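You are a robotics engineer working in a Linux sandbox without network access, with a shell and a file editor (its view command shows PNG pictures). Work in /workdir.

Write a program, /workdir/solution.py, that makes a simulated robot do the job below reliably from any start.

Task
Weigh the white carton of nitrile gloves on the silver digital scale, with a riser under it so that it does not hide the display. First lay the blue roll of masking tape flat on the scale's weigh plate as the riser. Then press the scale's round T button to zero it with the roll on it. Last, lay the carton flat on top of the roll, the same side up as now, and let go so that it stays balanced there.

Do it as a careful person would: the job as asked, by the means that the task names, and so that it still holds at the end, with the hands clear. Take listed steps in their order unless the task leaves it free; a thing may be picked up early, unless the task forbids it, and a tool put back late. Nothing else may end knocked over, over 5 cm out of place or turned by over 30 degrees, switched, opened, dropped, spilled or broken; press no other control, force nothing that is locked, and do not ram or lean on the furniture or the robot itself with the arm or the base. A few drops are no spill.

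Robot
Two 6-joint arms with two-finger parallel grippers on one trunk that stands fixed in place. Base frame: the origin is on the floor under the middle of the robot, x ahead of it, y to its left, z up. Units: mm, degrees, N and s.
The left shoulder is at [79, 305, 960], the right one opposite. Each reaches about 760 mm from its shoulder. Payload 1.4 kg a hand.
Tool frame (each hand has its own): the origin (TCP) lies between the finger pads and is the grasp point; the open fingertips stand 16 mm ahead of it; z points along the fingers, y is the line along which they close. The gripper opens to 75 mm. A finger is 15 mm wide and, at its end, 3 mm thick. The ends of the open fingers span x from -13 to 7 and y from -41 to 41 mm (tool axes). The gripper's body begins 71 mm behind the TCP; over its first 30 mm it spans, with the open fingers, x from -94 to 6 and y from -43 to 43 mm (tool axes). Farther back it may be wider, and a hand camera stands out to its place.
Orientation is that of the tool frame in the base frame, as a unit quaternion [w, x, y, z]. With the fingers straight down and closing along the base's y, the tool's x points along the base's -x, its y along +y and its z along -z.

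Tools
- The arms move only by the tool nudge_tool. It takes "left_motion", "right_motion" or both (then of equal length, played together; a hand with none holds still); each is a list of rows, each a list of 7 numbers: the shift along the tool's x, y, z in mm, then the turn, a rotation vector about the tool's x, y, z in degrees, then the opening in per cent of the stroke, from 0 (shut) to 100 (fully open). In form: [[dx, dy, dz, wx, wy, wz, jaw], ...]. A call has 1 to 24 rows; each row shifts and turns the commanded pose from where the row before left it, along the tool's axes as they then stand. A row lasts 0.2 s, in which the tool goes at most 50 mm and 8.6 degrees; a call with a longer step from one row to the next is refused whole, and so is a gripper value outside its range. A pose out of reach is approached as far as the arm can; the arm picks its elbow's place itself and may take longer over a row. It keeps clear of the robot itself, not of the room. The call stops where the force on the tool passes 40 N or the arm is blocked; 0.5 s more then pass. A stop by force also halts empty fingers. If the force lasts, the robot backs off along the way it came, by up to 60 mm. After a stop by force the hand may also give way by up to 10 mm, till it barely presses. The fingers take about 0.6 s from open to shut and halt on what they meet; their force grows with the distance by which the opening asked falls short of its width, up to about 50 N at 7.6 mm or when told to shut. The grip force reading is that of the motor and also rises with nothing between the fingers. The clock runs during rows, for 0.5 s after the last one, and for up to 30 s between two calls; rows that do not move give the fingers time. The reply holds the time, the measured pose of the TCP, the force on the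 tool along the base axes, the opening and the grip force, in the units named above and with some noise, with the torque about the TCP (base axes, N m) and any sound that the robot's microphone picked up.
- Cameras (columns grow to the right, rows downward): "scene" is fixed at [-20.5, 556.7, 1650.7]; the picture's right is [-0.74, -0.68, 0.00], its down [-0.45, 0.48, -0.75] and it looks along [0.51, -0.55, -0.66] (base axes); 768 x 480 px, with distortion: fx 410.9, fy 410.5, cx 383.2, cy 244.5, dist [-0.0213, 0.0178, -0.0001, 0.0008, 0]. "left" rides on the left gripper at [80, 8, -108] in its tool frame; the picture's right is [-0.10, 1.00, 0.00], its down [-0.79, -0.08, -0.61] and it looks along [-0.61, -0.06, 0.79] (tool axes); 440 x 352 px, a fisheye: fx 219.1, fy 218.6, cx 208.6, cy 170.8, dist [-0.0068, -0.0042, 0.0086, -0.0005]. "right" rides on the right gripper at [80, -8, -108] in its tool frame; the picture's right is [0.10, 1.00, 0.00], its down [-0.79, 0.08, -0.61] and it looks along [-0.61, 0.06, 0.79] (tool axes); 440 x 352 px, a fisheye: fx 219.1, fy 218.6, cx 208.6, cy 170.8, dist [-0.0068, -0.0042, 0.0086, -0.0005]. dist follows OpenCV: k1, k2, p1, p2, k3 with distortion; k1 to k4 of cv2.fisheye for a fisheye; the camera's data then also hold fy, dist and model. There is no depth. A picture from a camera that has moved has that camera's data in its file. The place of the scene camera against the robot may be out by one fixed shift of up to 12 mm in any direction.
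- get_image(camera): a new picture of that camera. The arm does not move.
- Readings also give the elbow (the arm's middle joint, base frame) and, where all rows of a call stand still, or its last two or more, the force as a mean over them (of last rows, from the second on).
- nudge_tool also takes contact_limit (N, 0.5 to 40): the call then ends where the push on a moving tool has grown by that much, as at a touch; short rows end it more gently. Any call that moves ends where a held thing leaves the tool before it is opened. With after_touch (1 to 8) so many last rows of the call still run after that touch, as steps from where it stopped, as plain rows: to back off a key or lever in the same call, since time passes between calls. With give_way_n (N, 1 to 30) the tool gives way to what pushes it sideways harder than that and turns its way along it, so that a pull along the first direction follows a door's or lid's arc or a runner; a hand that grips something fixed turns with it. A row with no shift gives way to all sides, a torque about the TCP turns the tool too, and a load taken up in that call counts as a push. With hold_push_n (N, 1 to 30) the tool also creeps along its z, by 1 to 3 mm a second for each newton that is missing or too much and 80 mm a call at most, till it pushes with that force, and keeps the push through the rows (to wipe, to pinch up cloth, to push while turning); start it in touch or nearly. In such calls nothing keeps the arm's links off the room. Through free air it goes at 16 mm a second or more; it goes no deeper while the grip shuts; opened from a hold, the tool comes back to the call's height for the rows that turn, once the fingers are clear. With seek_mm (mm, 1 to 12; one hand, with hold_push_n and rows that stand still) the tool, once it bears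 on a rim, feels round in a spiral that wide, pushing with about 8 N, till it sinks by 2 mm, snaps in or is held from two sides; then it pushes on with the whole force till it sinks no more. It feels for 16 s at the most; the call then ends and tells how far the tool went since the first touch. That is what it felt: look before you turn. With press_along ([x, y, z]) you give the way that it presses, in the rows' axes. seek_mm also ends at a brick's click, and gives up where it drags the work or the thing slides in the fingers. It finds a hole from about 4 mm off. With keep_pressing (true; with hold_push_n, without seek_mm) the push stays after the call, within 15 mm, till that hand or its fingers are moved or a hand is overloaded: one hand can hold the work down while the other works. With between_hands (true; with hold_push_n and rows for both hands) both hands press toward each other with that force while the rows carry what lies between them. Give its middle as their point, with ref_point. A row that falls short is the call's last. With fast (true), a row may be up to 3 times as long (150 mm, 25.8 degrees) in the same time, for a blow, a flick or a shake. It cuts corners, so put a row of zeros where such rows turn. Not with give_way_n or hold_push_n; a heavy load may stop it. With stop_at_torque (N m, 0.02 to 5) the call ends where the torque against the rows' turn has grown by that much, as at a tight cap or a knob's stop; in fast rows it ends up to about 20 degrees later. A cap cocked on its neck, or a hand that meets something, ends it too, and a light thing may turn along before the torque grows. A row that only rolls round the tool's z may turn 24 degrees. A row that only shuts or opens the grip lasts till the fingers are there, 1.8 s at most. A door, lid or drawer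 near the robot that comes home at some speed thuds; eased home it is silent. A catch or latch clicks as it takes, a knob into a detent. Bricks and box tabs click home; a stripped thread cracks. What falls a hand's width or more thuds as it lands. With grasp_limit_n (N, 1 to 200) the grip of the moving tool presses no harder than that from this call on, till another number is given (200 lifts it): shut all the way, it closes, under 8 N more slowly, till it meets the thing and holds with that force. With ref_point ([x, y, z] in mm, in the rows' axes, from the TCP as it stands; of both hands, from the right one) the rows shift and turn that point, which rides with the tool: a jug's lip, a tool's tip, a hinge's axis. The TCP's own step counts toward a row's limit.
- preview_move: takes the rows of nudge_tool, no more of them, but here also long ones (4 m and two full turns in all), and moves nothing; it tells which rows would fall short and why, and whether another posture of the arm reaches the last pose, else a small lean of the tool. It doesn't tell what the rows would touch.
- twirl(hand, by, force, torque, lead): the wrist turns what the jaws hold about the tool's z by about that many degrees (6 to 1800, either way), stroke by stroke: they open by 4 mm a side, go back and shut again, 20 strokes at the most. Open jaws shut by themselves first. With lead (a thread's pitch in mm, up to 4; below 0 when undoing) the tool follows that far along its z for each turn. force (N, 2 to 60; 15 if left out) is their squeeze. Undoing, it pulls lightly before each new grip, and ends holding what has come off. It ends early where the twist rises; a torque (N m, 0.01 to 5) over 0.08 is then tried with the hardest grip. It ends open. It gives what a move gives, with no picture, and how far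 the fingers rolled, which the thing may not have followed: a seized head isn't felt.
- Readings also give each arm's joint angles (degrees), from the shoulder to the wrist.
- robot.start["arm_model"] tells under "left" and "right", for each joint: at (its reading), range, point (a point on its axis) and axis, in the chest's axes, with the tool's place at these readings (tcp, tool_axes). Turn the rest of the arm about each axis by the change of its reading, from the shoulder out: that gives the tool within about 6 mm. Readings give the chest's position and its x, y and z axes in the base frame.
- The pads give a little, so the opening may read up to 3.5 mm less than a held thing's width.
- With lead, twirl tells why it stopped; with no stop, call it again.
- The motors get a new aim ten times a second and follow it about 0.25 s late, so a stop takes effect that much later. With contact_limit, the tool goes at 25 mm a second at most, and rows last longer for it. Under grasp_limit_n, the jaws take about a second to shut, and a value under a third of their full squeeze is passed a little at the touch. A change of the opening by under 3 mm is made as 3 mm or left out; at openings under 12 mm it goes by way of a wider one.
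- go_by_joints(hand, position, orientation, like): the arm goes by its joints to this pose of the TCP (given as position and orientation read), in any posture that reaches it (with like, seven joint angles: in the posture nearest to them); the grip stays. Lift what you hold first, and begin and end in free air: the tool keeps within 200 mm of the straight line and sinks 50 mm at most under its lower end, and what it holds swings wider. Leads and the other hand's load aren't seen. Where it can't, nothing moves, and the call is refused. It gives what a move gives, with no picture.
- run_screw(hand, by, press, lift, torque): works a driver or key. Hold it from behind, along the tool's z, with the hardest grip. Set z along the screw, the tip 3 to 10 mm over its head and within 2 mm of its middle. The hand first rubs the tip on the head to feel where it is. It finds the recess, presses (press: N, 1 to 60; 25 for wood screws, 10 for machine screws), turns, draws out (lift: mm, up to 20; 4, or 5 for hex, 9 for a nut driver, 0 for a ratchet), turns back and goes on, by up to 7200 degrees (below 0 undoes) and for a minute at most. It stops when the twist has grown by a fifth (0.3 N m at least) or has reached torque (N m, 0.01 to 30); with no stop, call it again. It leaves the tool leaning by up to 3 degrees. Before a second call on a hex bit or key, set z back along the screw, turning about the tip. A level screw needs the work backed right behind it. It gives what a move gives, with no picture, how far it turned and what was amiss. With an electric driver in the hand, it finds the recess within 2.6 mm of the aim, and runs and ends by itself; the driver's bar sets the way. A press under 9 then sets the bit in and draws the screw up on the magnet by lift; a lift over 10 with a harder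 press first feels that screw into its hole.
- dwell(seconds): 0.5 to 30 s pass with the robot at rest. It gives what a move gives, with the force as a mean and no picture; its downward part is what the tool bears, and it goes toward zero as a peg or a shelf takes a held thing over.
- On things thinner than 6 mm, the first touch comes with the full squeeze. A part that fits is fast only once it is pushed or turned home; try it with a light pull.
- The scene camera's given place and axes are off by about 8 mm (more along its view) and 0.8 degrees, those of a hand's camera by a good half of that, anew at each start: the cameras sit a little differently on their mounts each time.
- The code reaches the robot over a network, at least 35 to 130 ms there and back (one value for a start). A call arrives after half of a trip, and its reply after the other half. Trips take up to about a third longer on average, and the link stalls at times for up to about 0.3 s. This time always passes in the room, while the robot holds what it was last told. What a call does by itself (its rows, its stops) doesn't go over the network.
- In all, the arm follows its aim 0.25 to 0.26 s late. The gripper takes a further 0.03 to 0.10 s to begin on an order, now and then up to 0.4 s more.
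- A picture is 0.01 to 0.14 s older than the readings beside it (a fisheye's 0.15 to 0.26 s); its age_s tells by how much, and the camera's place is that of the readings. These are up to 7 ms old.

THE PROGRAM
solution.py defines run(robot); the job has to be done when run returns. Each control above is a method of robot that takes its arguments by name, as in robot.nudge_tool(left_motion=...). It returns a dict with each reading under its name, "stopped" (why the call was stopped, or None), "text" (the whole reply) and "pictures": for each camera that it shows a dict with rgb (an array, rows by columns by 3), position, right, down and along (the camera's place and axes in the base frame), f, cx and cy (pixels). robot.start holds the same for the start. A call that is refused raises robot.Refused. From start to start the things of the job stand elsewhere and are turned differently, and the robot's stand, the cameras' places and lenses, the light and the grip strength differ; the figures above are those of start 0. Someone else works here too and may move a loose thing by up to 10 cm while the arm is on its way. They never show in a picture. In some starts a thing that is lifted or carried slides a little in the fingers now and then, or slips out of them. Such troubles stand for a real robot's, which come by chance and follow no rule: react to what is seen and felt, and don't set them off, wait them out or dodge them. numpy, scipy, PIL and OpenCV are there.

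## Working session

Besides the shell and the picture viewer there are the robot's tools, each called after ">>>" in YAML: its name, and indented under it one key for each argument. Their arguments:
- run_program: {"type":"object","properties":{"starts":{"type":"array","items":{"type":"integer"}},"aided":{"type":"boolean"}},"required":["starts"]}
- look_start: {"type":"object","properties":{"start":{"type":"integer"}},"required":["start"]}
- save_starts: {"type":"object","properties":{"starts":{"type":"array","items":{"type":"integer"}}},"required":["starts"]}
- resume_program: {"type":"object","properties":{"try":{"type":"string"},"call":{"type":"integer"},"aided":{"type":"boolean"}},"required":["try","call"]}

Start 0 reads:
t: 0.0
left_position: [288.7, 376.7, 889.9]
left_orientation: [-0.008, 0.004, 1.0, 0.001]
left_contact_force: [0.4, 0.0, 0.2]
left_wrist_torque: [0.0, 0.01, -0.03]
left_gripper_width: 75.0
left_finger_force: 0.1
left_joint angles: [-15.4, 6.9, 0.0, 118.3, 55.6, 90.3, -15.9]
left_elbow: [109.9, 313.9, 1221.9]
right_position: [291.6, -377.3, 884.2]
right_orientation: [-0.002, 0.001, 1.0, -0.004]
right_contact_force: [-1.1, -0.4, -0.1]
right_wrist_torque: [0.01, 0.02, 0.0]
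right_gripper_width: 75.0
right_finger_force: 0.1
right_joint angles: [-15.5, 7.4, 0.0, 119.1, 53.6, 90.4, -15.4]
right_elbow: [111.9, -314.0, 1222.0]
chest position: [0.1, 0.0, 960.1]
chest axes: [[1.0, 0.0, 0.0], [0.0, 1.0, 0.0], [0.0, 0.0, 1.0]]
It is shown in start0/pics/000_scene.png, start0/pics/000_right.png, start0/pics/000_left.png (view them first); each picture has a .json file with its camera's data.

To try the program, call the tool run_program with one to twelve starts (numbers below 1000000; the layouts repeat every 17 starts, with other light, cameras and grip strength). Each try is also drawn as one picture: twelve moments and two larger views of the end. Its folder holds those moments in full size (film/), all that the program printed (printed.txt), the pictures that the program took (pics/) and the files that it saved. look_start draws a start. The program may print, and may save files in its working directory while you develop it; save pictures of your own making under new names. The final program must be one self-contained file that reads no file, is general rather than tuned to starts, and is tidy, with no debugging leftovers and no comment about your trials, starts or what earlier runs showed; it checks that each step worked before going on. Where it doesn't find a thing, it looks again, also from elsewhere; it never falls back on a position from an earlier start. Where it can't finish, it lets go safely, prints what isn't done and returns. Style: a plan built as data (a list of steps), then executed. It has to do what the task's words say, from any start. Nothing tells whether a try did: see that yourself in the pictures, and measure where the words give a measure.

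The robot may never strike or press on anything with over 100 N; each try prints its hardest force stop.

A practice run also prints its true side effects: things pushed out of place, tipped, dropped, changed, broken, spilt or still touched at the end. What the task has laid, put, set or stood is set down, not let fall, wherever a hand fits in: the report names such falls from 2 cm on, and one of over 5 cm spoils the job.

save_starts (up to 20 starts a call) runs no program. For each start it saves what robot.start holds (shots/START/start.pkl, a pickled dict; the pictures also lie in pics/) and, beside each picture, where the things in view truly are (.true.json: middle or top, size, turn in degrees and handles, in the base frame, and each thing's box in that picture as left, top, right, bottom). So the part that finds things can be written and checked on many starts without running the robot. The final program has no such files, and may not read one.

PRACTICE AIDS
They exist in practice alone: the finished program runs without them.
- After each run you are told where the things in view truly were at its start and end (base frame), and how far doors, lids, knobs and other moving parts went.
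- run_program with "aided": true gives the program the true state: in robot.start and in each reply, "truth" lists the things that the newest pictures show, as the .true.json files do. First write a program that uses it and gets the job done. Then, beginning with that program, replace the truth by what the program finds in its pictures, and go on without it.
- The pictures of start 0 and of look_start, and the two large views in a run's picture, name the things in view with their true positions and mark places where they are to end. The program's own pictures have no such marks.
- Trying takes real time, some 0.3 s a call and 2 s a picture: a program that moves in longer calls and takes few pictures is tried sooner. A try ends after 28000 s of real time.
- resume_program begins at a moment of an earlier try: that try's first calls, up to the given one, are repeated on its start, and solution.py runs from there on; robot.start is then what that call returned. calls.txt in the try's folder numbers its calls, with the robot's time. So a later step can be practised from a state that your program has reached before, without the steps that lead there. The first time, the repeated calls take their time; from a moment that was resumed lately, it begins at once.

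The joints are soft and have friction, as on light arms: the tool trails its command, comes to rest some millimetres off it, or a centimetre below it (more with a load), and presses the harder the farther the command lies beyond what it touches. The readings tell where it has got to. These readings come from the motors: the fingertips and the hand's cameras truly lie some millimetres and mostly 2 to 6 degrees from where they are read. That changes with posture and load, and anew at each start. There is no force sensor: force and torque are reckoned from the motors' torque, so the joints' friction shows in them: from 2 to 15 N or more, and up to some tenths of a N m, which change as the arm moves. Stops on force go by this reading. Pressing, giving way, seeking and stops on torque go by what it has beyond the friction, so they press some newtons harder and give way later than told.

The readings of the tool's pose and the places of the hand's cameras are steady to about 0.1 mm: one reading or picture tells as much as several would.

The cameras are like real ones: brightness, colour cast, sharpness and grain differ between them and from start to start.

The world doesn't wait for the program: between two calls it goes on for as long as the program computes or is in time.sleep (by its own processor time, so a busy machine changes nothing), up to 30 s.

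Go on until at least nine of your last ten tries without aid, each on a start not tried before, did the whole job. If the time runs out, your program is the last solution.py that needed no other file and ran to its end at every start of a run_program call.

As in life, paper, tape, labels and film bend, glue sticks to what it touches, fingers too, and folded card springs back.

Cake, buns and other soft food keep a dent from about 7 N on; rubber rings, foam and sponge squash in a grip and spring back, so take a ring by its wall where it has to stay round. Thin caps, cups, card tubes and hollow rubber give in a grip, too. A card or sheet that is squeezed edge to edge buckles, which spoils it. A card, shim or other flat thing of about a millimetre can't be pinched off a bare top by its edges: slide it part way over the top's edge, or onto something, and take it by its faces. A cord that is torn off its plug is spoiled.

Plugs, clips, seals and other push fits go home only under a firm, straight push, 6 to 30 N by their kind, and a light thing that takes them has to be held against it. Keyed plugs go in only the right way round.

```bash
cd /workdir; ls -laR . | head -50; cat start0/pics/*.json; nproc; python3 -V; python3 -c "import cv2, numpy, scipy; print(cv2.__version__, numpy.__version__, scipy.__version__)"
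```

```text
.:
total 16
drwxr-xr-x  4 agent agent 4096 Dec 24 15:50 .
drwxr-xr-x 22 root  root  4096 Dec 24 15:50 ..
drwxr-xr-x  2 agent agent 4096 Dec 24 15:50 pics
drwxr-xr-x  3 agent agent 4096 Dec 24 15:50 start0

./pics:
total 8
drwxr-xr-x 2 agent agent 4096 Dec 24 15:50 .
drwxr-xr-x 4 agent agent 4096 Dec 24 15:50 ..

./start0:
total 12
drwxr-xr-x 3 agent agent 4096 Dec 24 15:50 .
drwxr-xr-x 4 agent agent 4096 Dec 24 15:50 ..
drwxr-xr-x 2 agent agent 4096 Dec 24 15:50 pics

./start0/pics:
total 868
drwxr-xr-x 2 agent agent   4096 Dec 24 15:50 .
drwxr-xr-x 3 agent agent   4096 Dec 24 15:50 ..
-rw-r--r-- 1 agent agent    275 Jan  1  1970 000_left.json
-rw-r--r-- 1 agent agent 186639 Jan  1  1970 000_left.png
-rw-r--r-- 1 agent agent    274 Jan  1  1970 000_right.json
-rw-r--r-- 1 agent agent 191158 Jan  1  1970 000_right.png
-rw-r--r-- 1 agent agent    276 Jan  1  1970 000_scene.json
-rw-r--r-- 1 agent agent 486260 Jan  1  1970 000_scene.png
{"position": [210.8, 385.4, 998.9], "right": [0.1063, 0.9944, -0.0005], "down": [0.7962, -0.0849, 0.5991], "along": [0.5956, -0.0641, -0.8007], "f": 219.1, "cx": 208.6, "cy": 170.8, "fy": 218.6, "dist": [-0.0068, -0.0042, 0.0086, -0.0005], "model": "fisheye", "age_s": 0.237}{"position": [212.4, -384.4, 991.4], "right": [-0.0957, 0.9953, -0.006], "down": [0.7894, 0.0796, 0.6087], "along": [0.6065, 0.0535, -0.7934], "f": 219.1, "cx": 208.6, "cy": 170.8, "fy": 218.6, "dist": [-0.0068, -0.0042, 0.0086, -0.0005], "model": "fisheye", "age_s": 0.201}{"position": [-20.5, 556.7, 1650.7], "right": [-0.7357, -0.6773, 0.0], "down": [-0.4463, 0.4848, -0.7522], "along": [0.5094, -0.5534, -0.6589], "f": 410.9, "cx": 383.2, "cy": 244.5, "fy": 410.5, "dist": [-0.0213, 0.0178, -0.0001, 0.0008, 0], "model": "radial", "age_s": 0.076}2
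Python 3.13.15
4.12.0 2.3.5 1.16.1
```

View /workdir/start0/pics/000_scene.png

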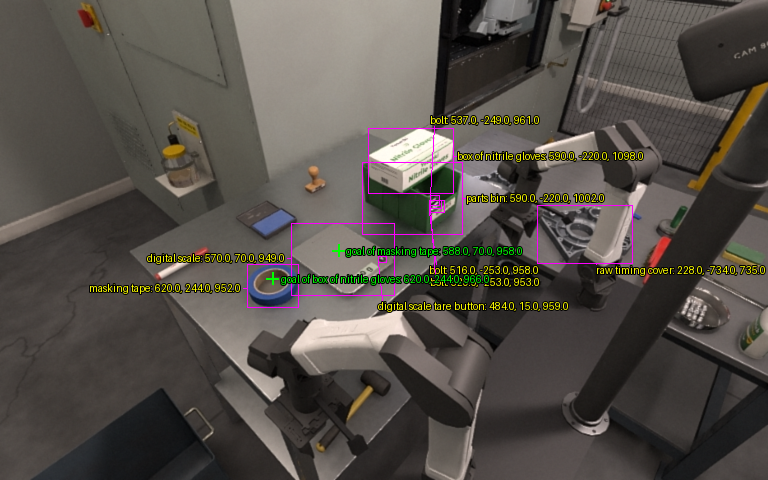

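View /workdir/start0/pics/000_right.png

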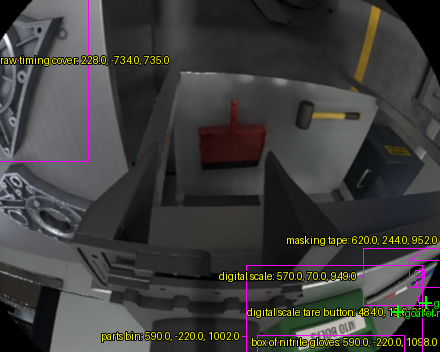

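View /workdir/start0/pics/000_left.png

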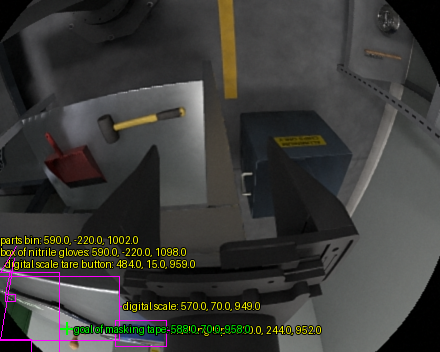

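>>> save_starts:
  starts: [0,1,2,3,4,5,6,7,8,9,10,11,12,13,14,15,16]

```text
shots/0: start.pkl, pics/000_scene.true.json, pics/000_right.true.json, pics/000_left.true.json
shots/1: start.pkl, pics/000_scene.true.json, pics/000_right.true.json, pics/000_left.true.json
shots/2: start.pkl, pics/000_scene.true.json, pics/000_right.true.json, pics/000_left.true.json
shots/3: start.pkl, pics/000_scene.true.json, pics/000_right.true.json, pics/000_left.true.json
shots/4: start.pkl, pics/000_scene.true.json, pics/000_right.true.json, pics/000_left.true.json
shots/5: start.pkl, pics/000_scene.true.json, pics/000_right.true.json, pics/000_left.true.json
shots/6: start.pkl, pics/000_scene.true.json, pics/000_right.true.json, pics/000_left.true.json
shots/7: start.pkl, pics/000_scene.true.json, pics/000_right.true.json, pics/000_left.true.json
shots/8: start.pkl, pics/000_scene.true.json, pics/000_right.true.json, pics/000_left.true.json
shots/9: start.pkl, pics/000_scene.true.json, pics/000_right.true.json, pics/000_left.true.json
shots/10: start.pkl, pics/000_scene.true.json, pics/000_right.true.json, pics/000_left.true.json
shots/11: start.pkl, pics/000_scene.true.json, pics/000_right.true.json, pics/000_left.true.json
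shots/12: start.pkl, pics/000_scene.true.json, pics/000_right.true.json, pics/000_left.true.json
shots/13: start.pkl, pics/000_scene.true.json, pics/000_right.true.json, pics/000_left.true.json
shots/14: start.pkl, pics/000_scene.true.json, pics/000_right.true.json, pics/000_left.true.json
shots/15: start.pkl, pics/000_scene.true.json, pics/000_right.true.json, pics/000_left.true.json
shots/16: start.pkl, pics/000_scene.true.json, pics/000_right.true.json, pics/000_left.true.json
```

```bash
cd /workdir; ls -R shots/0; cat shots/0/pics/000_scene.true.json; echo; python3 -c "
import pickle
d=pickle.load(open('shots/0/start.pkl','rb'))
for k,v in d.items():
    if k=='pictures':
        for c,p in v.items(): print(c,{a:(b if a!='rgb' else b.shape) for a,b in p.items()})
    else: print(k,repr(v))
"
```

```text
shots/0:
pics
start.pkl

shots/0/pics:
000_left.json
000_left.png
000_left.true.json
000_right.json
000_right.png
000_right.true.json
000_scene.json
000_scene.png
000_scene.true.json
{"time_s": 0.0, "things": [{"name": "masking tape", "centre": [620.0, 244.0, 952.0], "size": [112.0, 112.0, 25.0], "yaw": 101.0, "tilt": 0, "foot_top_z": [940.0, 965.0], "box": [247, 264, 298, 307]}, {"name": "digital scale pan", "top": [588.0, 70.0, 958.0], "size": [146.0, 140.0], "yaw": -90.0}, {"name": "digital scale tare button", "centre": [484.0, 15.0, 959.0], "handles": [[484.0, 15.0, 961.0]], "moves": "slides", "axis": [0.0, 0.0, -1.0], "now": -0.0, "shut_open": [0.0, 2.0], "box": [378, 256, 386, 262]}, {"name": "box of nitrile gloves", "centre": [590.0, -220.0, 1098.0], "size": [215.0, 122.0, 66.0], "yaw": -90.0, "tilt": 0, "foot_top_z": [1065.0, 1131.0], "box": [368, 128, 453, 193]}, {"name": "bolt", "centre": [516.0, -253.0, 958.0], "size": [58.0, 20.0, 17.0], "yaw": 82.0, "tilt":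 4, "foot_top_z": [948.0, 969.0], "box": [429, 200, 444, 212]}, {"name": "bolt", "centre": [529.0, -253.0, 953.0], "size": [58.0, 20.0, 17.0], "yaw": 95.0, "tilt": 0, "foot_top_z": [944.0, 961.0], "box": [430, 200, 441, 208]}, {"name": "bolt", "centre": [537.0, -249.0, 961.0], "size": [58.0, 20.0, 17.0], "yaw": 78.0, "tilt": 69, "foot_top_z": [939.0, 982.0], "box": [430, 195, 439, 205]}, {"name": "parts bin", "centre": [590.0, -220.0, 1002.0], "size": [150.0, 235.0, 125.0], "yaw": -90.0, "tilt": 0, "foot_top_z": [940.0, 1065.0], "handles": [[476.0, -220.0, 1005.0]], "box": [362, 162, 462, 234]}, {"name": "raw timing cover", "centre": [228.0, -734.0, 735.0], "size": [358.0, 325.0, 30.0], "yaw": -93.0, "tilt": 0, "foot_top_z": [720.0, 750.0], "box": [537, 205, 632, 263]}, {"name": "digital scale", "centre": [570.0, 70.0, 949.0], "size": [170.0, 220.0, 18.0], "yaw": -90.0, "tilt": 0, "foot_top_z": [940.0, 958.0], "box": [291, 223, 394, 295]}]}
stopped None
text 't: 0.0\nleft_position: [288.7, 376.7, 889.9]\nleft_orientation: [-0.008, 0.004, 1.0, 0.001]\nleft_contact_force: [0.4, 0.0, 0.2]\nleft_wrist_torque: [0.0, 0.01, -0.03]\nleft_gripper_width: 75.0\nleft_finger_force: 0.1\nleft_joint angles: [-15.4, 6.9, 0.0, 118.3, 55.6, 90.3, -15.9]\nleft_elbow: [109.9, 313.9, 1221.9]\nright_position: [291.6, -377.3, 884.2]\nright_orientation: [-0.002, 0.001, 1.0, -0.004]\nright_contact_force: [-1.1, -0.4, -0.1]\nright_wrist_torque: [0.01, 0.02, 0.0]\nright_gripper_width: 75.0\nright_finger_force: 0.1\nright_joint angles: [-15.5, 7.4, 0.0, 119.1, 53.6, 90.4, -15.4]\nright_elbow: [111.9, -314.0, 1222.0]\nchest position: [0.1, 0.0, 960.1]\nchest axes: [[1.0, 0.0, 0.0], [0.0, 1.0, 0.0], [0.0, 0.0, 1.0]]'
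t 0.0
left_position [288.7, 376.7, 889.9]
left_orientation [-0.008, 0.004, 1.0, 0.001]
left_contact_force [0.4, 0.0, 0.2]
left_wrist_torque [0.0, 0.01, -0.03]
left_gripper_width 75.0
left_finger_force 0.1
left_joint angles [-15.4, 6.9, 0.0, 118.3, 55.6, 90.3, -15.9]
left_elbow [109.9, 313.9, 1221.9]
right_position [291.6, -377.3, 884.2]
right_orientation [-0.002, 0.001, 1.0, -0.004]
right_contact_force [-1.1, -0.4, -0.1]
right_wrist_torque [0.01, 0.02, 0.0]
right_gripper_width 75.0
right_finger_force 0.1
right_joint angles [-15.5, 7.4, 0.0, 119.1, 53.6, 90.4, -15.4]
right_elbow [111.9, -314.0, 1222.0]
chest position [0.1, 0.0, 960.1]
chest axes [[1.0, 0.0, 0.0], [0.0, 1.0, 0.0], [0.0, 0.0, 1.0]]
scene {'position': array([ -20.5,  556.7, 1650.7]), 'right': array([-0.7357, -0.6773,  0.    ]), 'down': array([-0.4463,  0.4848, -0.7522]), 'along': array([ 0.5094, -0.5534, -0.6589]), 'f': 410.9, 'cx': 383.2, 'cy': 244.5, 'fy': 410.5, 'dist': array([-0.0213,  0.0178, -0.0001,  0.0008,  0.    ]), 'model': 'radial', 'age_s': 0.076, 'rgb': (480, 768, 3)}
right {'position': array([ 212.4, -384.4,  991.4]), 'right': array([-0.0957,  0.9953, -0.006 ]), 'down': array([0.7894, 0.0796, 0.6087]), 'along': array([ 0.6065,  0.0535, -0.7934]), 'f': 219.1, 'cx': 208.6, 'cy': 170.8, 'fy': 218.6, 'dist': array([-0.0068, -0.0042,  0.0086, -0.0005]), 'model': 'fisheye', 'age_s': 0.201, 'rgb': (352, 440, 3)}
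left {'position': array([210.8, 385.4, 998.9]), 'right': array([ 1.063e-01,  9.944e-01, -5.000e-04]), 'down': array([ 0.7962, -0.0849,  0.5991]), 'along': array([ 0.5956, -0.0641, -0.8007]), 'f': 219.1, 'cx': 208.6, 'cy': 170.8, 'fy': 218.6, 'dist': array([-0.0068, -0.0042,  0.0086, -0.0005]), 'model': 'fisheye', 'age_s': 0.237, 'rgb': (352, 440, 3)}
arm_model {'left': {'at': [-15.45, 6.95, 0.0, 118.34, 55.56, 90.32, -15.93], 'range': [[-148.0, 173.0], [-88.0, 118.0], [0.0, 0.0], [2.0, 175.0], [-88.0, 88.0], [2.0, 178.0], [-118.0, 118.0]], 'point': [[60.0, 300.0, -40.9], [79.3, 305.3, 0.0], [79.3, 305.3, 0.0], [110.1, 313.8, 262.1], [336.2, 376.3, 169.5], [373.2, 386.6, 94.9], [334.6, 376.1, 60.2]], 'axis': [[0.0, 0.0, -1.0], [-0.2664, 0.9639, 0.0], [0.0, 0.0, 0.0], [-0.2664, 0.9639, 0.0], [-0.2664, 0.9639, 0.0], [0.9638, 0.2664, -0.0148], [0.0157, -0.0015, 0.9999]], 'slides': [False, False, False, False, False, False, False], 'tcp': [288.6, 376.7, -70.1], 'tool_axes': [[-0.9998, 0.0085, 0.0158], [0.0085, 1.0, 0.0014], [-0.0157, 0.0015, -0.9999]]}, 'right': {'at': [-15.46, 7.4, 0.0, 119.11, 53.57, 90.39, -15.39], 'range': [[-148.0, 173.0], [-88.0, 118.0], [0.0, 0.0], [2.0, 175.0], [-88.0, 88.0], [2.0, 178.0], [-118.0, 118.0]], 'point': [[60.0, -300.0, -40.9], [79.3, -305.3, 0.0], [79.3, -305.3, 0.0], [112.0, -314.4, 261.8], [336.3, -376.4, 164.3], [374.2, -386.9, 90.2], [336.0, -376.6, 55.0]], 'axis': [[0.0, 0.0, 1.0], [0.2666, 0.9638, 0.0], [0.0, 0.0, 0.0], [0.2666, 0.9638, 0.0], [0.2666, 0.9638, 0.0], [-0.9638, 0.2666, 0.0013], [-0.003, -0.0061, -1.0]], 'slides': [False, False, False, False, False, False, False], 'tcp': [291.6, -377.4, -75.9], 'tool_axes': [[-1.0, 0.0013, 0.003], [0.0013, 1.0, -0.0061], [-0.003, -0.0061, -1.0]]}}
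```

```bash
cd /workdir; python3 -c "
import json,pickle
for s in range(17):
    t=json.load(open(f'shots/{s}/pics/000_scene.true.json'))
    d=pickle.load(open(f'shots/{s}/start.pkl','rb'))
    print('---',s,d['left_position'],d['right_position'],d['chest position'],d['pictures']['scene']['position'],d['pictures']['scene']['along'],d['pictures']['scene']['f'])
    for th in t['things']:
        if th['name']=='bolt':continue
        print('  ',th['name'],th.get('centre',th.get('top')),th.get('size'),th.get('yaw'),th.get('foot_top_z'))
"
python3 -c "
from PIL import Image
for k in range(3):
    W=Image.new('RGB',(768*2,480*3))
    for i in range(6):
        s=k*6+i
        if s>16: break
        W.paste(Image.open(f'shots/{s}/pics/000_scene.png'),((i%2)*768,(i//2)*480))
    W.save(f'pics/m{k}.png')
"
```

```text
--- 0 [288.7, 376.7, 889.9] [291.6, -377.3, 884.2] [0.1, 0.0, 960.1] [ -20.5  556.7 1650.7] [ 0.5094 -0.5534 -0.6589] 410.9
   masking tape [620.0, 244.0, 952.0] [112.0, 112.0, 25.0] 101.0 [940.0, 965.0]
   digital scale pan [588.0, 70.0, 958.0] [146.0, 140.0] -90.0 None
   digital scale tare button [484.0, 15.0, 959.0] None None None
   box of nitrile gloves [590.0, -220.0, 1098.0] [215.0, 122.0, 66.0] -90.0 [1065.0, 1131.0]
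   parts bin [590.0, -220.0, 1002.0] [150.0, 235.0, 125.0] -90.0 [940.0, 1065.0]
   raw timing cover [228.0, -734.0, 735.0] [358.0, 325.0, 30.0] -93.0 [720.0, 750.0]
   digital scale [570.0, 70.0, 949.0] [170.0, 220.0, 18.0] -90.0 [940.0, 958.0]
--- 1 [294.6, 377.4, 889.5] [292.7, -377.2, 884.4] [0.0, 0.0, 960.0] [ 176.3 -528.  1810.7] [ 0.2799  0.5162 -0.8094] 417.0
   masking tape [487.0, 403.0, 952.0] [112.0, 112.0, 25.0] -7.0 [940.0, 965.0]
   digital scale pan [588.0, 123.0, 958.0] [146.0, 140.0] -90.0 None
   digital scale tare button [484.0, 68.0, 959.0] None None None
   box of nitrile gloves [590.0, -170.0, 1098.0] [215.0, 122.0, 66.0] -90.0 [1065.0, 1131.0]
   raw timing cover [228.0, -684.0, 735.0] [358.0, 325.0, 30.0] -93.0 [720.0, 750.0]
--- 2 [298.6, 377.4, 887.1] [292.6, -376.6, 884.2] [0.0, 0.2, 959.8] [ -94.6 -664.7 2030.3] [ 0.4304  0.4414 -0.7874] 635.9
   masking tape [572.0, 141.0, 952.0] [112.0, 112.0, 25.0] -157.0 [940.0, 965.0]
   digital scale pan [588.0, -40.0, 958.0] [146.0, 140.0] -90.0 None
   digital scale tare button [484.0, -95.0, 959.0] None None None
   box of nitrile gloves [590.0, -270.0, 1098.0] [215.0, 122.0, 66.0] -90.0 [1065.0, 1131.0]
--- 3 [295.5, 378.4, 889.6] [292.7, -376.0, 884.9] [0.1, -0.0, 960.2] [ -29.6  372.4 1806.5] [ 0.5606 -0.3933 -0.7288] 578.2
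   masking tape [506.0, 324.0, 952.0] [112.0, 112.0, 25.0] -45.0 [940.0, 965.0]
   digital scale pan [588.0, 131.0, 958.0] [146.0, 140.0] -90.0 None
   digital scale tare button [484.0, 76.0, 959.0] None None None
   box of nitrile gloves [590.0, -170.0, 1098.0] [215.0, 122.0, 66.0] -90.0 [1065.0, 1131.0]
   raw timing cover [228.0, -684.0, 735.0] [358.0, 325.0, 30.0] -93.0 [720.0, 750.0]
   digital scale [570.0, 131.0, 949.0] [170.0, 220.0, 18.0] -90.0 [940.0, 958.0]
   parts bin [590.0, -170.0, 1002.0] [150.0, 235.0, 125.0] -90.0 [940.0, 1065.0]
--- 4 [306.2, 299.1, 1032.2] [237.2, -463.2, 1034.7] [0.1, 0.0, 959.9] [  52.9 -462.1 1838. ] [ 0.4177  0.3562 -0.8358] 446.5
   masking tape [608.0, 220.0, 952.0] [112.0, 112.0, 25.0] 80.0 [940.0, 965.0]
   digital scale pan [538.0, -18.0, 958.0] [146.0, 140.0] -90.0 None
   digital scale tare button [434.0, -73.0, 959.0] None None None
   box of nitrile gloves [540.0, -320.0, 1098.0] [215.0, 122.0, 66.0] -90.0 [1065.0, 1131.0]
--- 5 [293.9, 377.2, 884.4] [292.1, -377.9, 884.2] [0.1, 0.0, 959.9] [-134.2  531.6 2098.9] [ 0.417  -0.4366 -0.7972] 564.0
   masking tape [493.0, 200.0, 952.0] [112.0, 112.0, 25.0] 26.0 [940.0, 965.0]
   digital scale pan [515.0, -10.0, 958.0] [146.0, 140.0] -90.0 None
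   digital scale tare button [411.0, -65.0, 959.0] None None None
   box of nitrile gloves [590.0, -270.0, 1098.0] [215.0, 122.0, 66.0] -90.0 [1065.0, 1131.0]
   parts bin [590.0, -270.0, 1002.0] [150.0, 235.0, 125.0] -90.0 [940.0, 1065.0]
   digital scale [497.0, -10.0, 949.0] [170.0, 220.0, 18.0] -90.0 [940.0, 958.0]
   raw timing cover [228.0, -784.0, 735.0] [358.0, 325.0, 30.0] -93.0 [720.0, 750.0]
--- 6 [303.2, 300.2, 889.4] [306.6, -302.3, 884.1] [-0.0, -0.1, 960.0] [-527.5  764.7 2239.4] [ 0.6085 -0.4189 -0.674 ] 635.9
   masking tape [618.0, 379.0, 952.0] [112.0, 112.0, 25.0] -141.0 [940.0, 965.0]
   digital scale pan [599.0, 90.0, 958.0] [146.0, 140.0] -90.0 None
   digital scale tare button [495.0, 35.0, 959.0] None None None
   box of nitrile gloves [690.0, -170.0, 1098.0] [215.0, 122.0, 66.0] -90.0 [1065.0, 1131.0]
   digital scale [581.0, 90.0, 949.0] [170.0, 220.0, 18.0] -90.0 [940.0, 958.0]
   raw timing cover [328.0, -684.0, 735.0] [358.0, 325.0, 30.0] -93.0 [720.0, 750.0]
   parts bin [690.0, -170.0, 1002.0] [150.0, 235.0, 125.0] -90.0 [940.0, 1065.0]
   chip brush [80.0, -630.0, 759.0] [284.0, 36.0, 78.0] -87.0 [720.0, 798.0]
--- 7 [292.7, 378.2, 884.3] [293.2, -377.6, 884.5] [-0.1, 0.0, 959.9] [ -43.4 -896.7 1846.5] [ 0.4151  0.6302 -0.6562] 635.9
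   masking tape [590.0, 191.0, 952.0] [112.0, 112.0, 25.0] 9.0 [940.0, 965.0]
   digital scale pan [526.0, -10.0, 958.0] [146.0, 140.0] -90.0 None
   digital scale tare button [422.0, -65.0, 959.0] None None None
   box of nitrile gloves [590.0, -270.0, 1098.0] [215.0, 122.0, 66.0] -90.0 [1065.0, 1131.0]
   parts bin [590.0, -270.0, 1002.0] [150.0, 235.0, 125.0] -90.0 [940.0, 1065.0]
   digital scale [508.0, -10.0, 949.0] [170.0, 220.0, 18.0] -90.0 [940.0, 958.0]
--- 8 [305.8, 299.9, 1030.7] [246.8, -470.5, 1033.1] [0.0, -0.0, 960.0] [ -97. -569. 2135.] [ 0.4072  0.3643 -0.8375] 635.9
   masking tape [569.0, 210.0, 952.0] [112.0, 112.0, 25.0] 63.0 [940.0, 965.0]
   digital scale pan [503.0, -10.0, 958.0] [146.0, 140.0] -90.0 None
   digital scale tare button [399.0, -65.0, 959.0] None None None
   box of nitrile gloves [540.0, -270.0, 1098.0] [215.0, 122.0, 66.0] -90.0 [1065.0, 1131.0]
--- 9 [304.2, 299.9, 883.7] [305.8, -300.6, 884.2] [0.2, -0.1, 960.0] [-145.9 -679.4 2009.6] [ 0.5105  0.4382 -0.7398] 635.9
   masking tape [622.0, 190.0, 952.0] [112.0, 112.0, 25.0] 8.0 [940.0, 965.0]
   digital scale pan [581.0, -60.0, 958.0] [146.0, 140.0] -90.0 None
   digital scale tare button [477.0, -115.0, 959.0] None None None
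   box of nitrile gloves [640.0, -320.0, 1098.0] [215.0, 122.0, 66.0] -90.0 [1065.0, 1131.0]
--- 10 [306.0, 298.5, 1033.4] [239.8, -465.6, 1034.7] [0.0, 0.1, 959.9] [  89.6 -716.1 1633.4] [ 0.4098  0.6304 -0.6592] 475.0
   masking tape [555.0, 234.0, 952.0] [112.0, 112.0, 25.0] 140.0 [940.0, 965.0]
   digital scale pan [538.0, -22.0, 958.0] [146.0, 140.0] -90.0 None
   digital scale tare button [434.0, -77.0, 959.0] None None None
   box of nitrile gloves [540.0, -320.0, 1098.0] [215.0, 122.0, 66.0] -90.0 [1065.0, 1131.0]
   parts bin [540.0, -320.0, 1002.0] [150.0, 235.0, 125.0] -90.0 [940.0, 1065.0]
   digital scale [520.0, -22.0, 949.0] [170.0, 220.0, 18.0] -90.0 [940.0, 958.0]
--- 11 [305.4, 298.3, 885.3] [308.3, -299.7, 884.8] [0.0, -0.0, 960.1] [  50.7 -533.5 1674.1] [ 0.5155  0.4824 -0.7082] 492.3
   masking tape [577.0, 254.0, 952.0] [112.0, 112.0, 25.0] -157.0 [940.0, 965.0]
   digital scale pan [588.0, -10.0, 958.0] [146.0, 140.0] -90.0 None
   digital scale tare button [484.0, -65.0, 959.0] None None None
   box of nitrile gloves [690.0, -270.0, 1098.0] [215.0, 122.0, 66.0] -90.0 [1065.0, 1131.0]
--- 12 [308.3, 298.6, 1033.1] [236.8, -462.8, 1034.5] [0.1, 0.1, 960.0] [  85.1 -681.7 1691.1] [ 0.3632  0.6088 -0.7053] 448.1
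   masking tape [582.0, 263.0, 952.0] [112.0, 112.0, 25.0] -57.0 [940.0, 965.0]
   digital scale pan [538.0, 72.0, 958.0] [146.0, 140.0] -90.0 None
   digital scale tare button [434.0, 17.0, 959.0] None None None
   box of nitrile gloves [540.0, -220.0, 1098.0] [215.0, 122.0, 66.0] -90.0 [1065.0, 1131.0]
   digital scale [520.0, 72.0, 949.0] [170.0, 220.0, 18.0] -90.0 [940.0, 958.0]
   parts bin [540.0, -220.0, 1002.0] [150.0, 235.0, 125.0] -90.0 [940.0, 1065.0]
   raw timing cover [178.0, -734.0, 735.0] [358.0, 325.0, 30.0] -93.0 [720.0, 750.0]
--- 13 [307.2, 302.2, 884.9] [308.5, -300.6, 885.2] [0.0, 0.0, 960.1] [ 277.4 -461.  1818.5] [ 0.2874  0.4531 -0.8438] 442.1
   masking tape [595.0, 299.0, 952.0] [112.0, 112.0, 25.0] -57.0 [940.0, 965.0]
   digital scale pan [610.0, 90.0, 958.0] [146.0, 140.0] -90.0 None
   digital scale tare button [506.0, 35.0, 959.0] None None None
   box of nitrile gloves [690.0, -170.0, 1098.0] [215.0, 122.0, 66.0] -90.0 [1065.0, 1131.0]
   digital scale [592.0, 90.0, 949.0] [170.0, 220.0, 18.0] -90.0 [940.0, 958.0]
--- 14 [397.6, 300.7, 885.3] [307.3, -299.0, 884.6] [0.1, -0.1, 959.9] [ 213.5 -835.9 1598.8] [ 0.4301  0.6839 -0.5894] 562.3
   masking tape [711.0, 111.0, 952.0] [112.0, 112.0, 25.0] -38.0 [940.0, 965.0]
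   digital scale pan [676.0, -160.0, 958.0] [146.0, 140.0] -90.0 None
   digital scale tare button [572.0, -215.0, 959.0] None None None
   box of nitrile gloves [640.0, -420.0, 1098.0] [215.0, 122.0, 66.0] -90.0 [1065.0, 1131.0]
   parts bin [640.0, -420.0, 1002.0] [150.0, 235.0, 125.0] -90.0 [940.0, 1065.0]
   digital scale [658.0, -160.0, 949.0] [170.0, 220.0, 18.0] -90.0 [940.0, 958.0]
--- 15 [302.9, 300.2, 891.6] [305.5, -300.0, 884.3] [-0.2, 0.1, 960.1] [  75.7  454.1 1725.6] [ 0.4108 -0.5405 -0.7342] 397.6
   masking tape [506.0, 216.0, 952.0] [112.0, 112.0, 25.0] -128.0 [940.0, 965.0]
   digital scale pan [551.0, -10.0, 958.0] [146.0, 140.0] -90.0 None
   digital scale tare button [447.0, -65.0, 959.0] None None None
   box of nitrile gloves [640.0, -270.0, 1098.0] [215.0, 122.0, 66.0] -90.0 [1065.0, 1131.0]
   parts bin [640.0, -270.0, 1002.0] [150.0, 235.0, 125.0] -90.0 [940.0, 1065.0]
   digital scale [533.0, -10.0, 949.0] [170.0, 220.0, 18.0] -90.0 [940.0, 958.0]
--- 16 [306.8, 302.5, 885.5] [306.8, -300.2, 884.6] [-0.1, -0.1, 960.1] [   1.7 -612.6 1554.9] [ 0.5782  0.5655 -0.5881] 495.1
   masking tape [573.0, 248.0, 952.0] [112.0, 112.0, 25.0] -7.0 [940.0, 965.0]
   digital scale pan [688.0, 42.0, 958.0] [146.0, 140.0] -90.0 None
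   digital scale tare button [584.0, -13.0, 959.0] None None None
   box of nitrile gloves [690.0, -270.0, 1098.0] [215.0, 122.0, 66.0] -90.0 [1065.0, 1131.0]
   parts bin [690.0, -270.0, 1002.0] [150.0, 235.0, 125.0] -90.0 [940.0, 1065.0]
```

View /workdir/pics/m0.png

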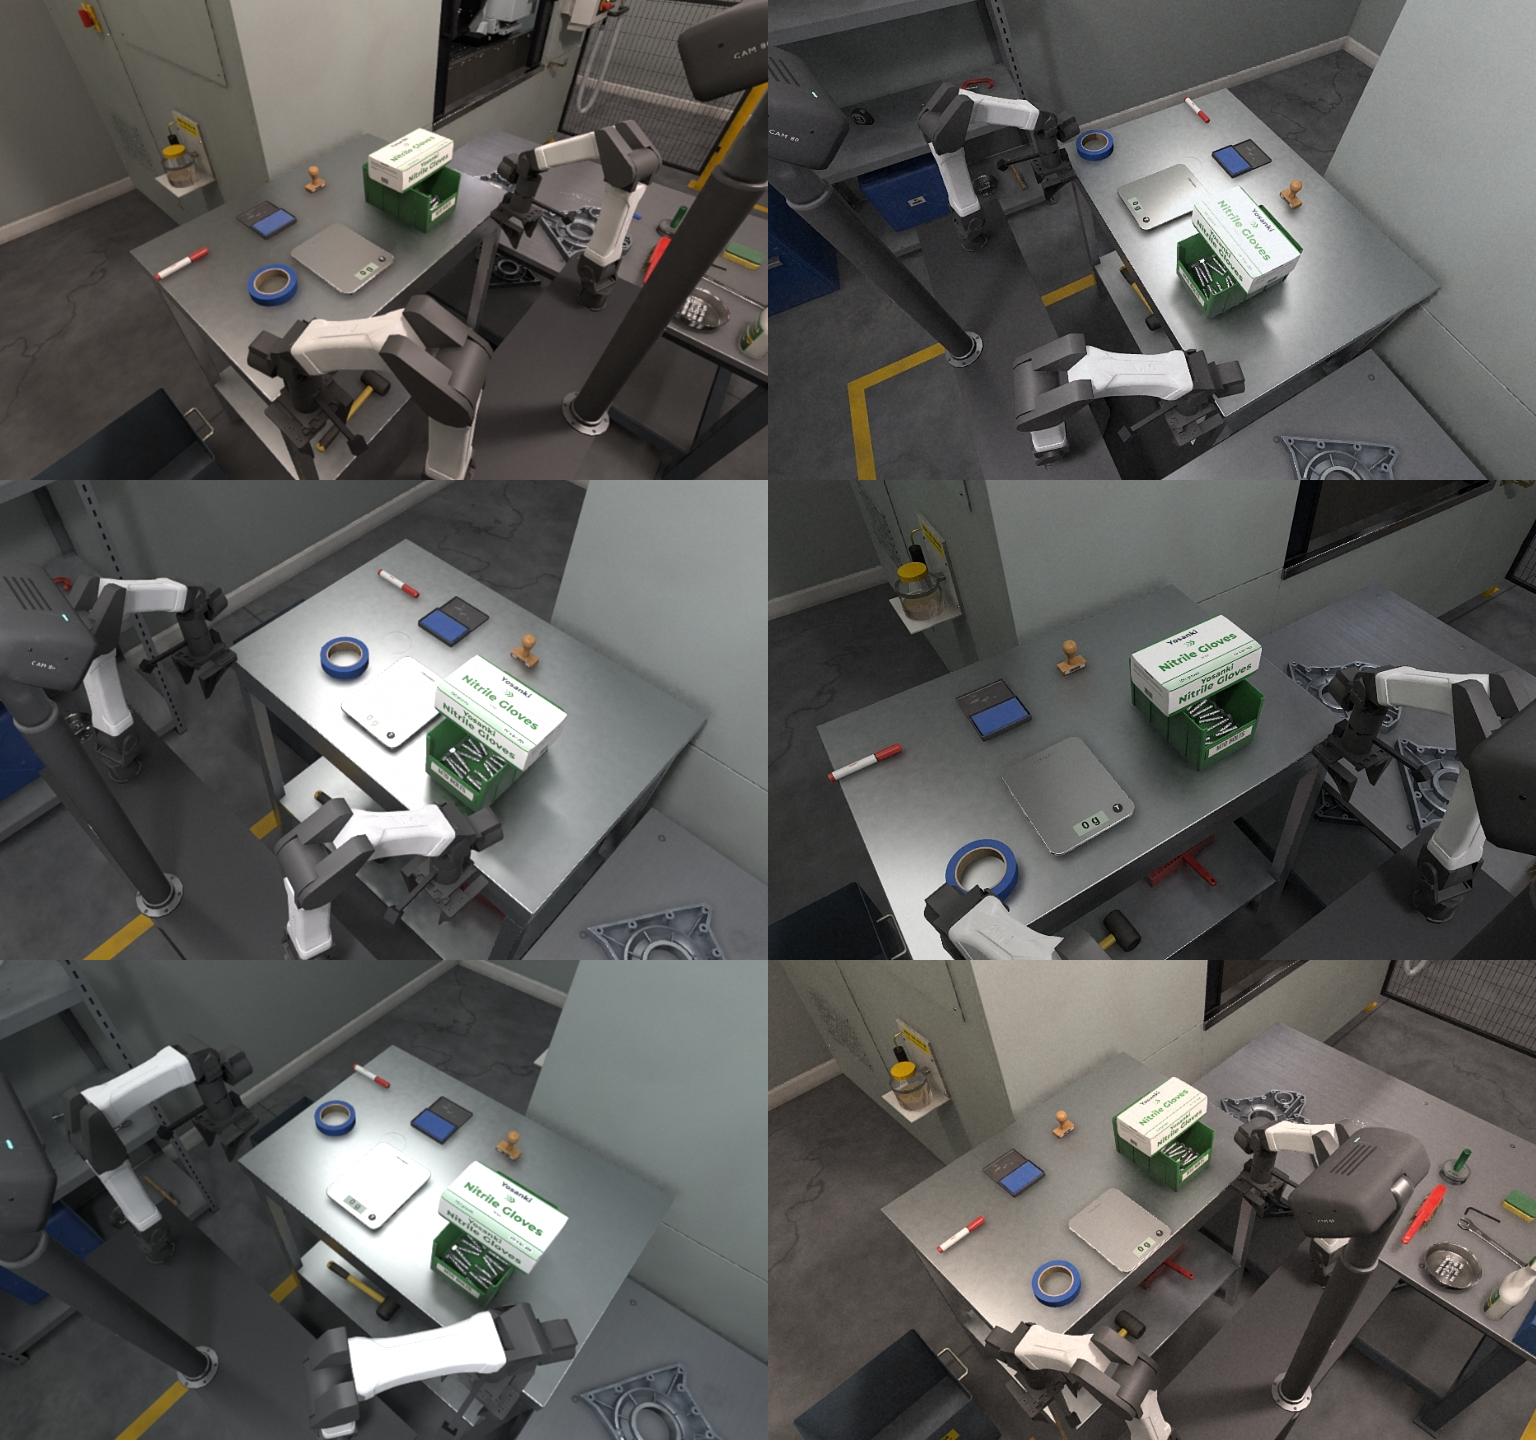

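View /workdir/pics/m1.png

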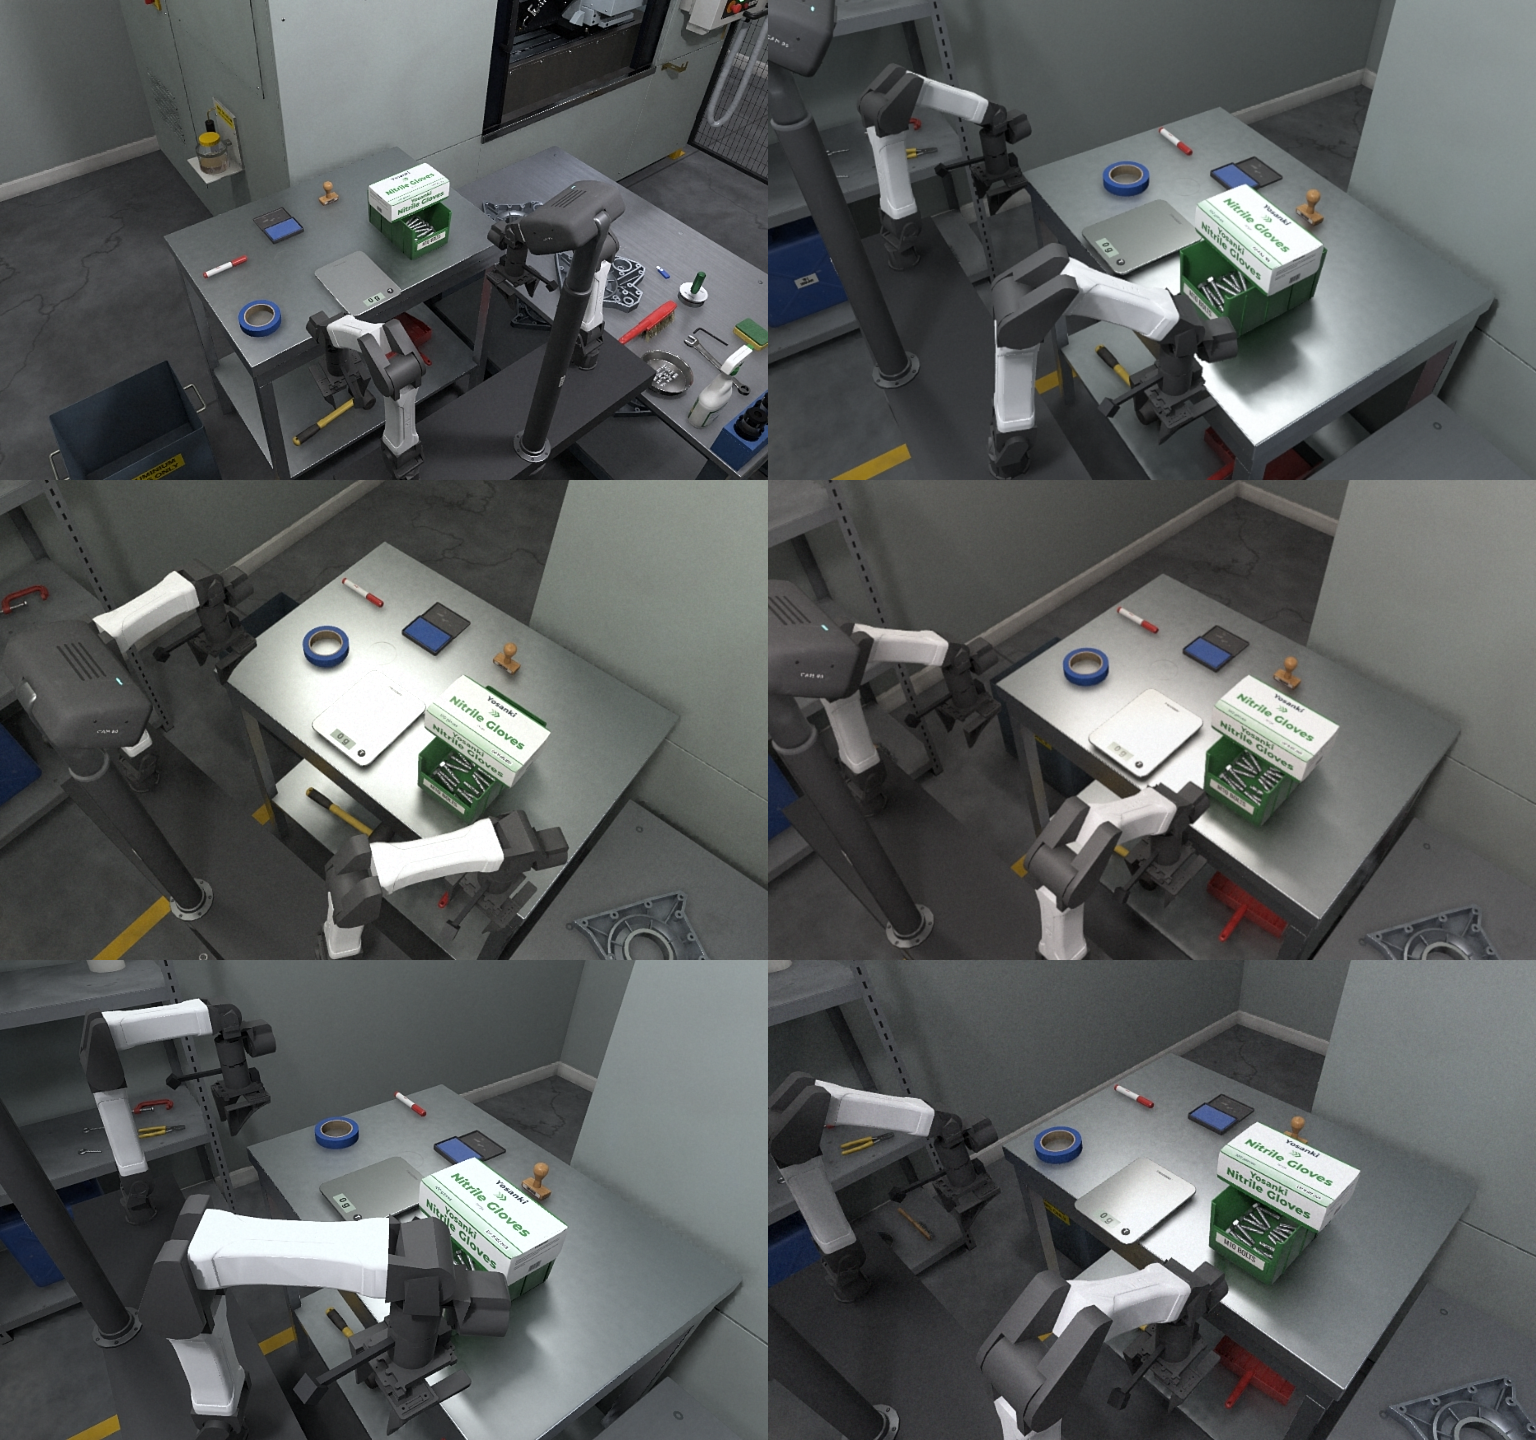

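View /workdir/pics/m2.png

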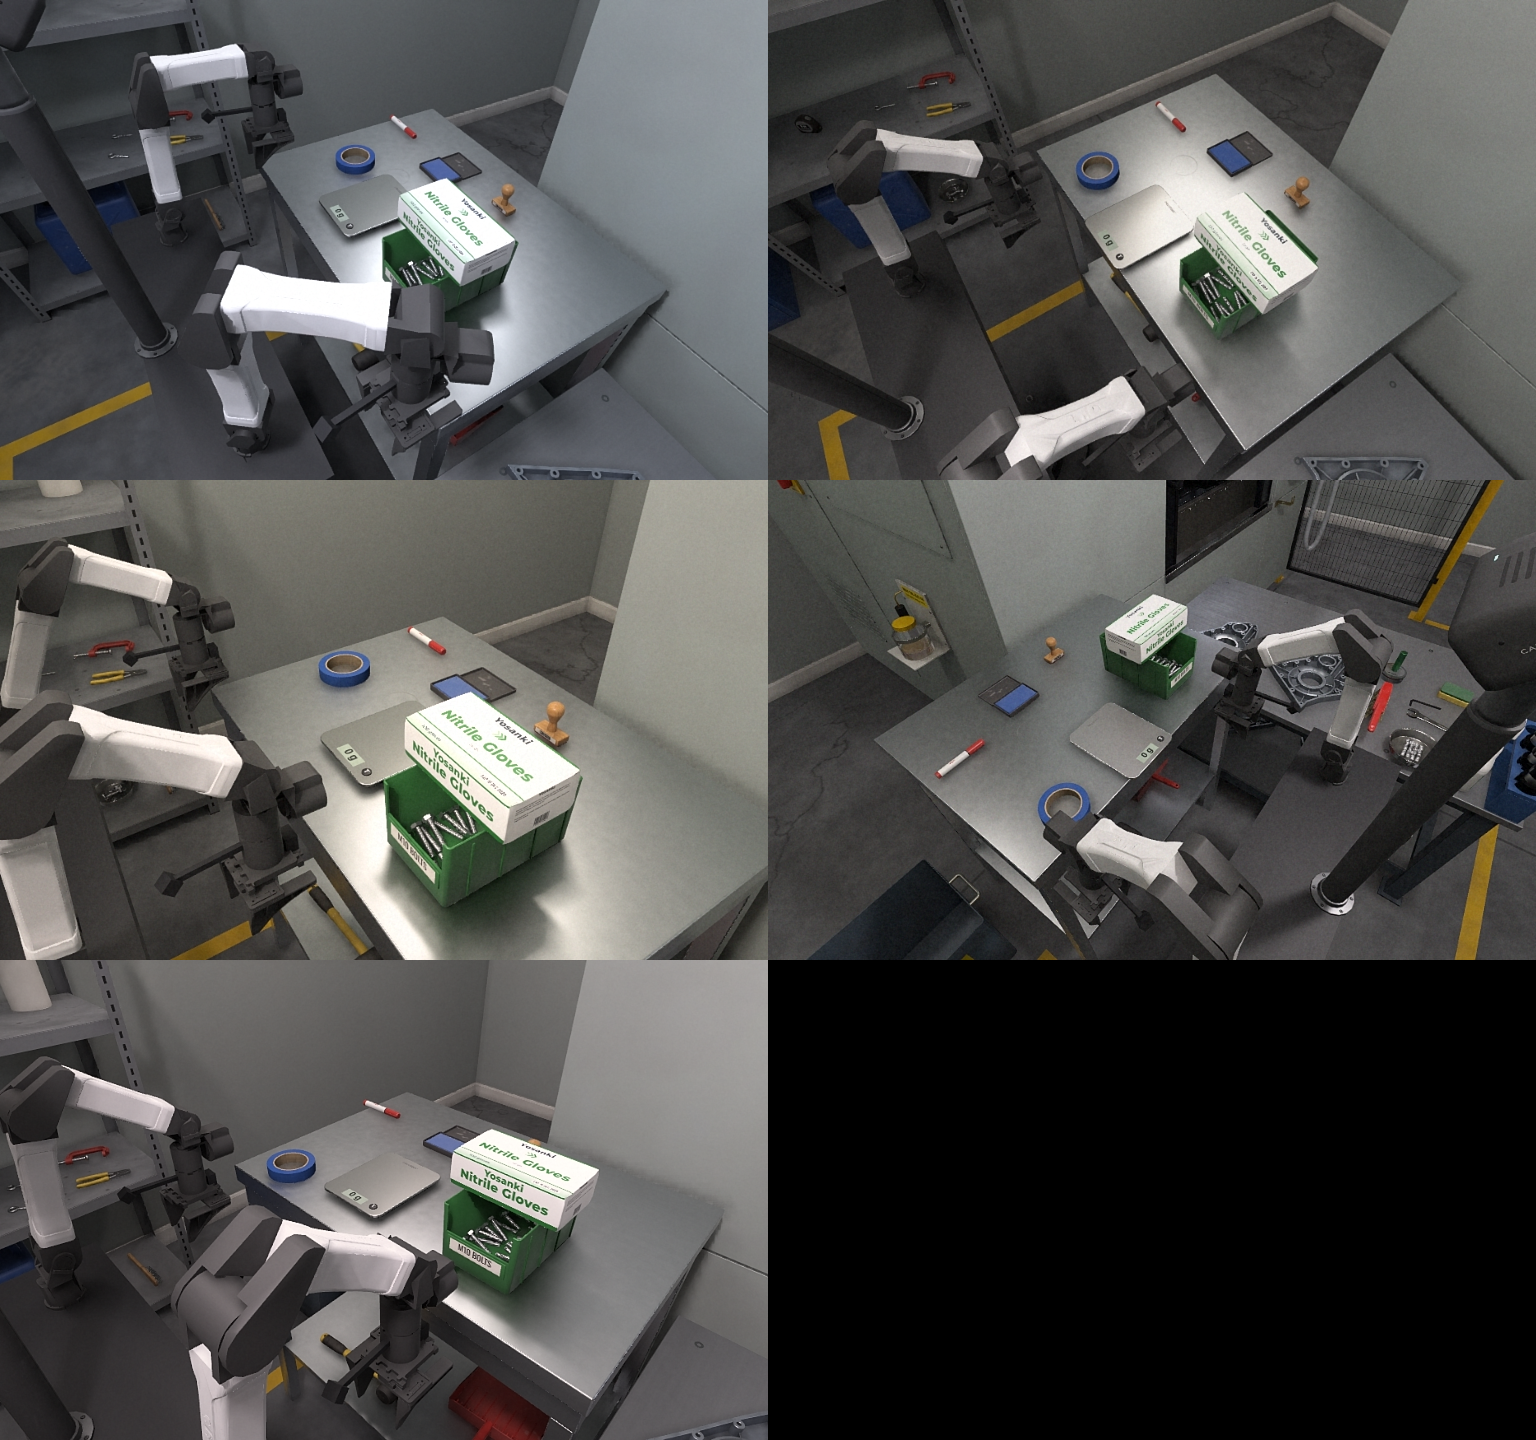

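```bash
cd /workdir; python3 -c "
from PIL import Image
import numpy as np
def crop(s,box,k,g=1.0):
    im=Image.open(f'shots/{s}/pics/000_scene.png').convert('RGB').crop(box)
    a=(255*(np.asarray(im)/255.)**g).astype('uint8')
    return Image.fromarray(a).resize((int(im.width*k),int(im.height*k)),Image.LANCZOS)
W=Image.new('RGB',(1500,1200))
W.paste(crop(14,(140,240,340,470),2.6,0.55),(0,0))
W.paste(crop(10,(280,230,530,470),2.5,0.55),(520,0))
W.paste(crop(12,(190,40,320,180),3,0.55),(1140,0))
W.paste(crop(14,(310,190,600,440),2.4),(0,600))
W.paste(crop(3,(160,120,520,450),1.8,0.8),(720,600))
W.save('pics/z.png')
"
```

```text
(no output)
```

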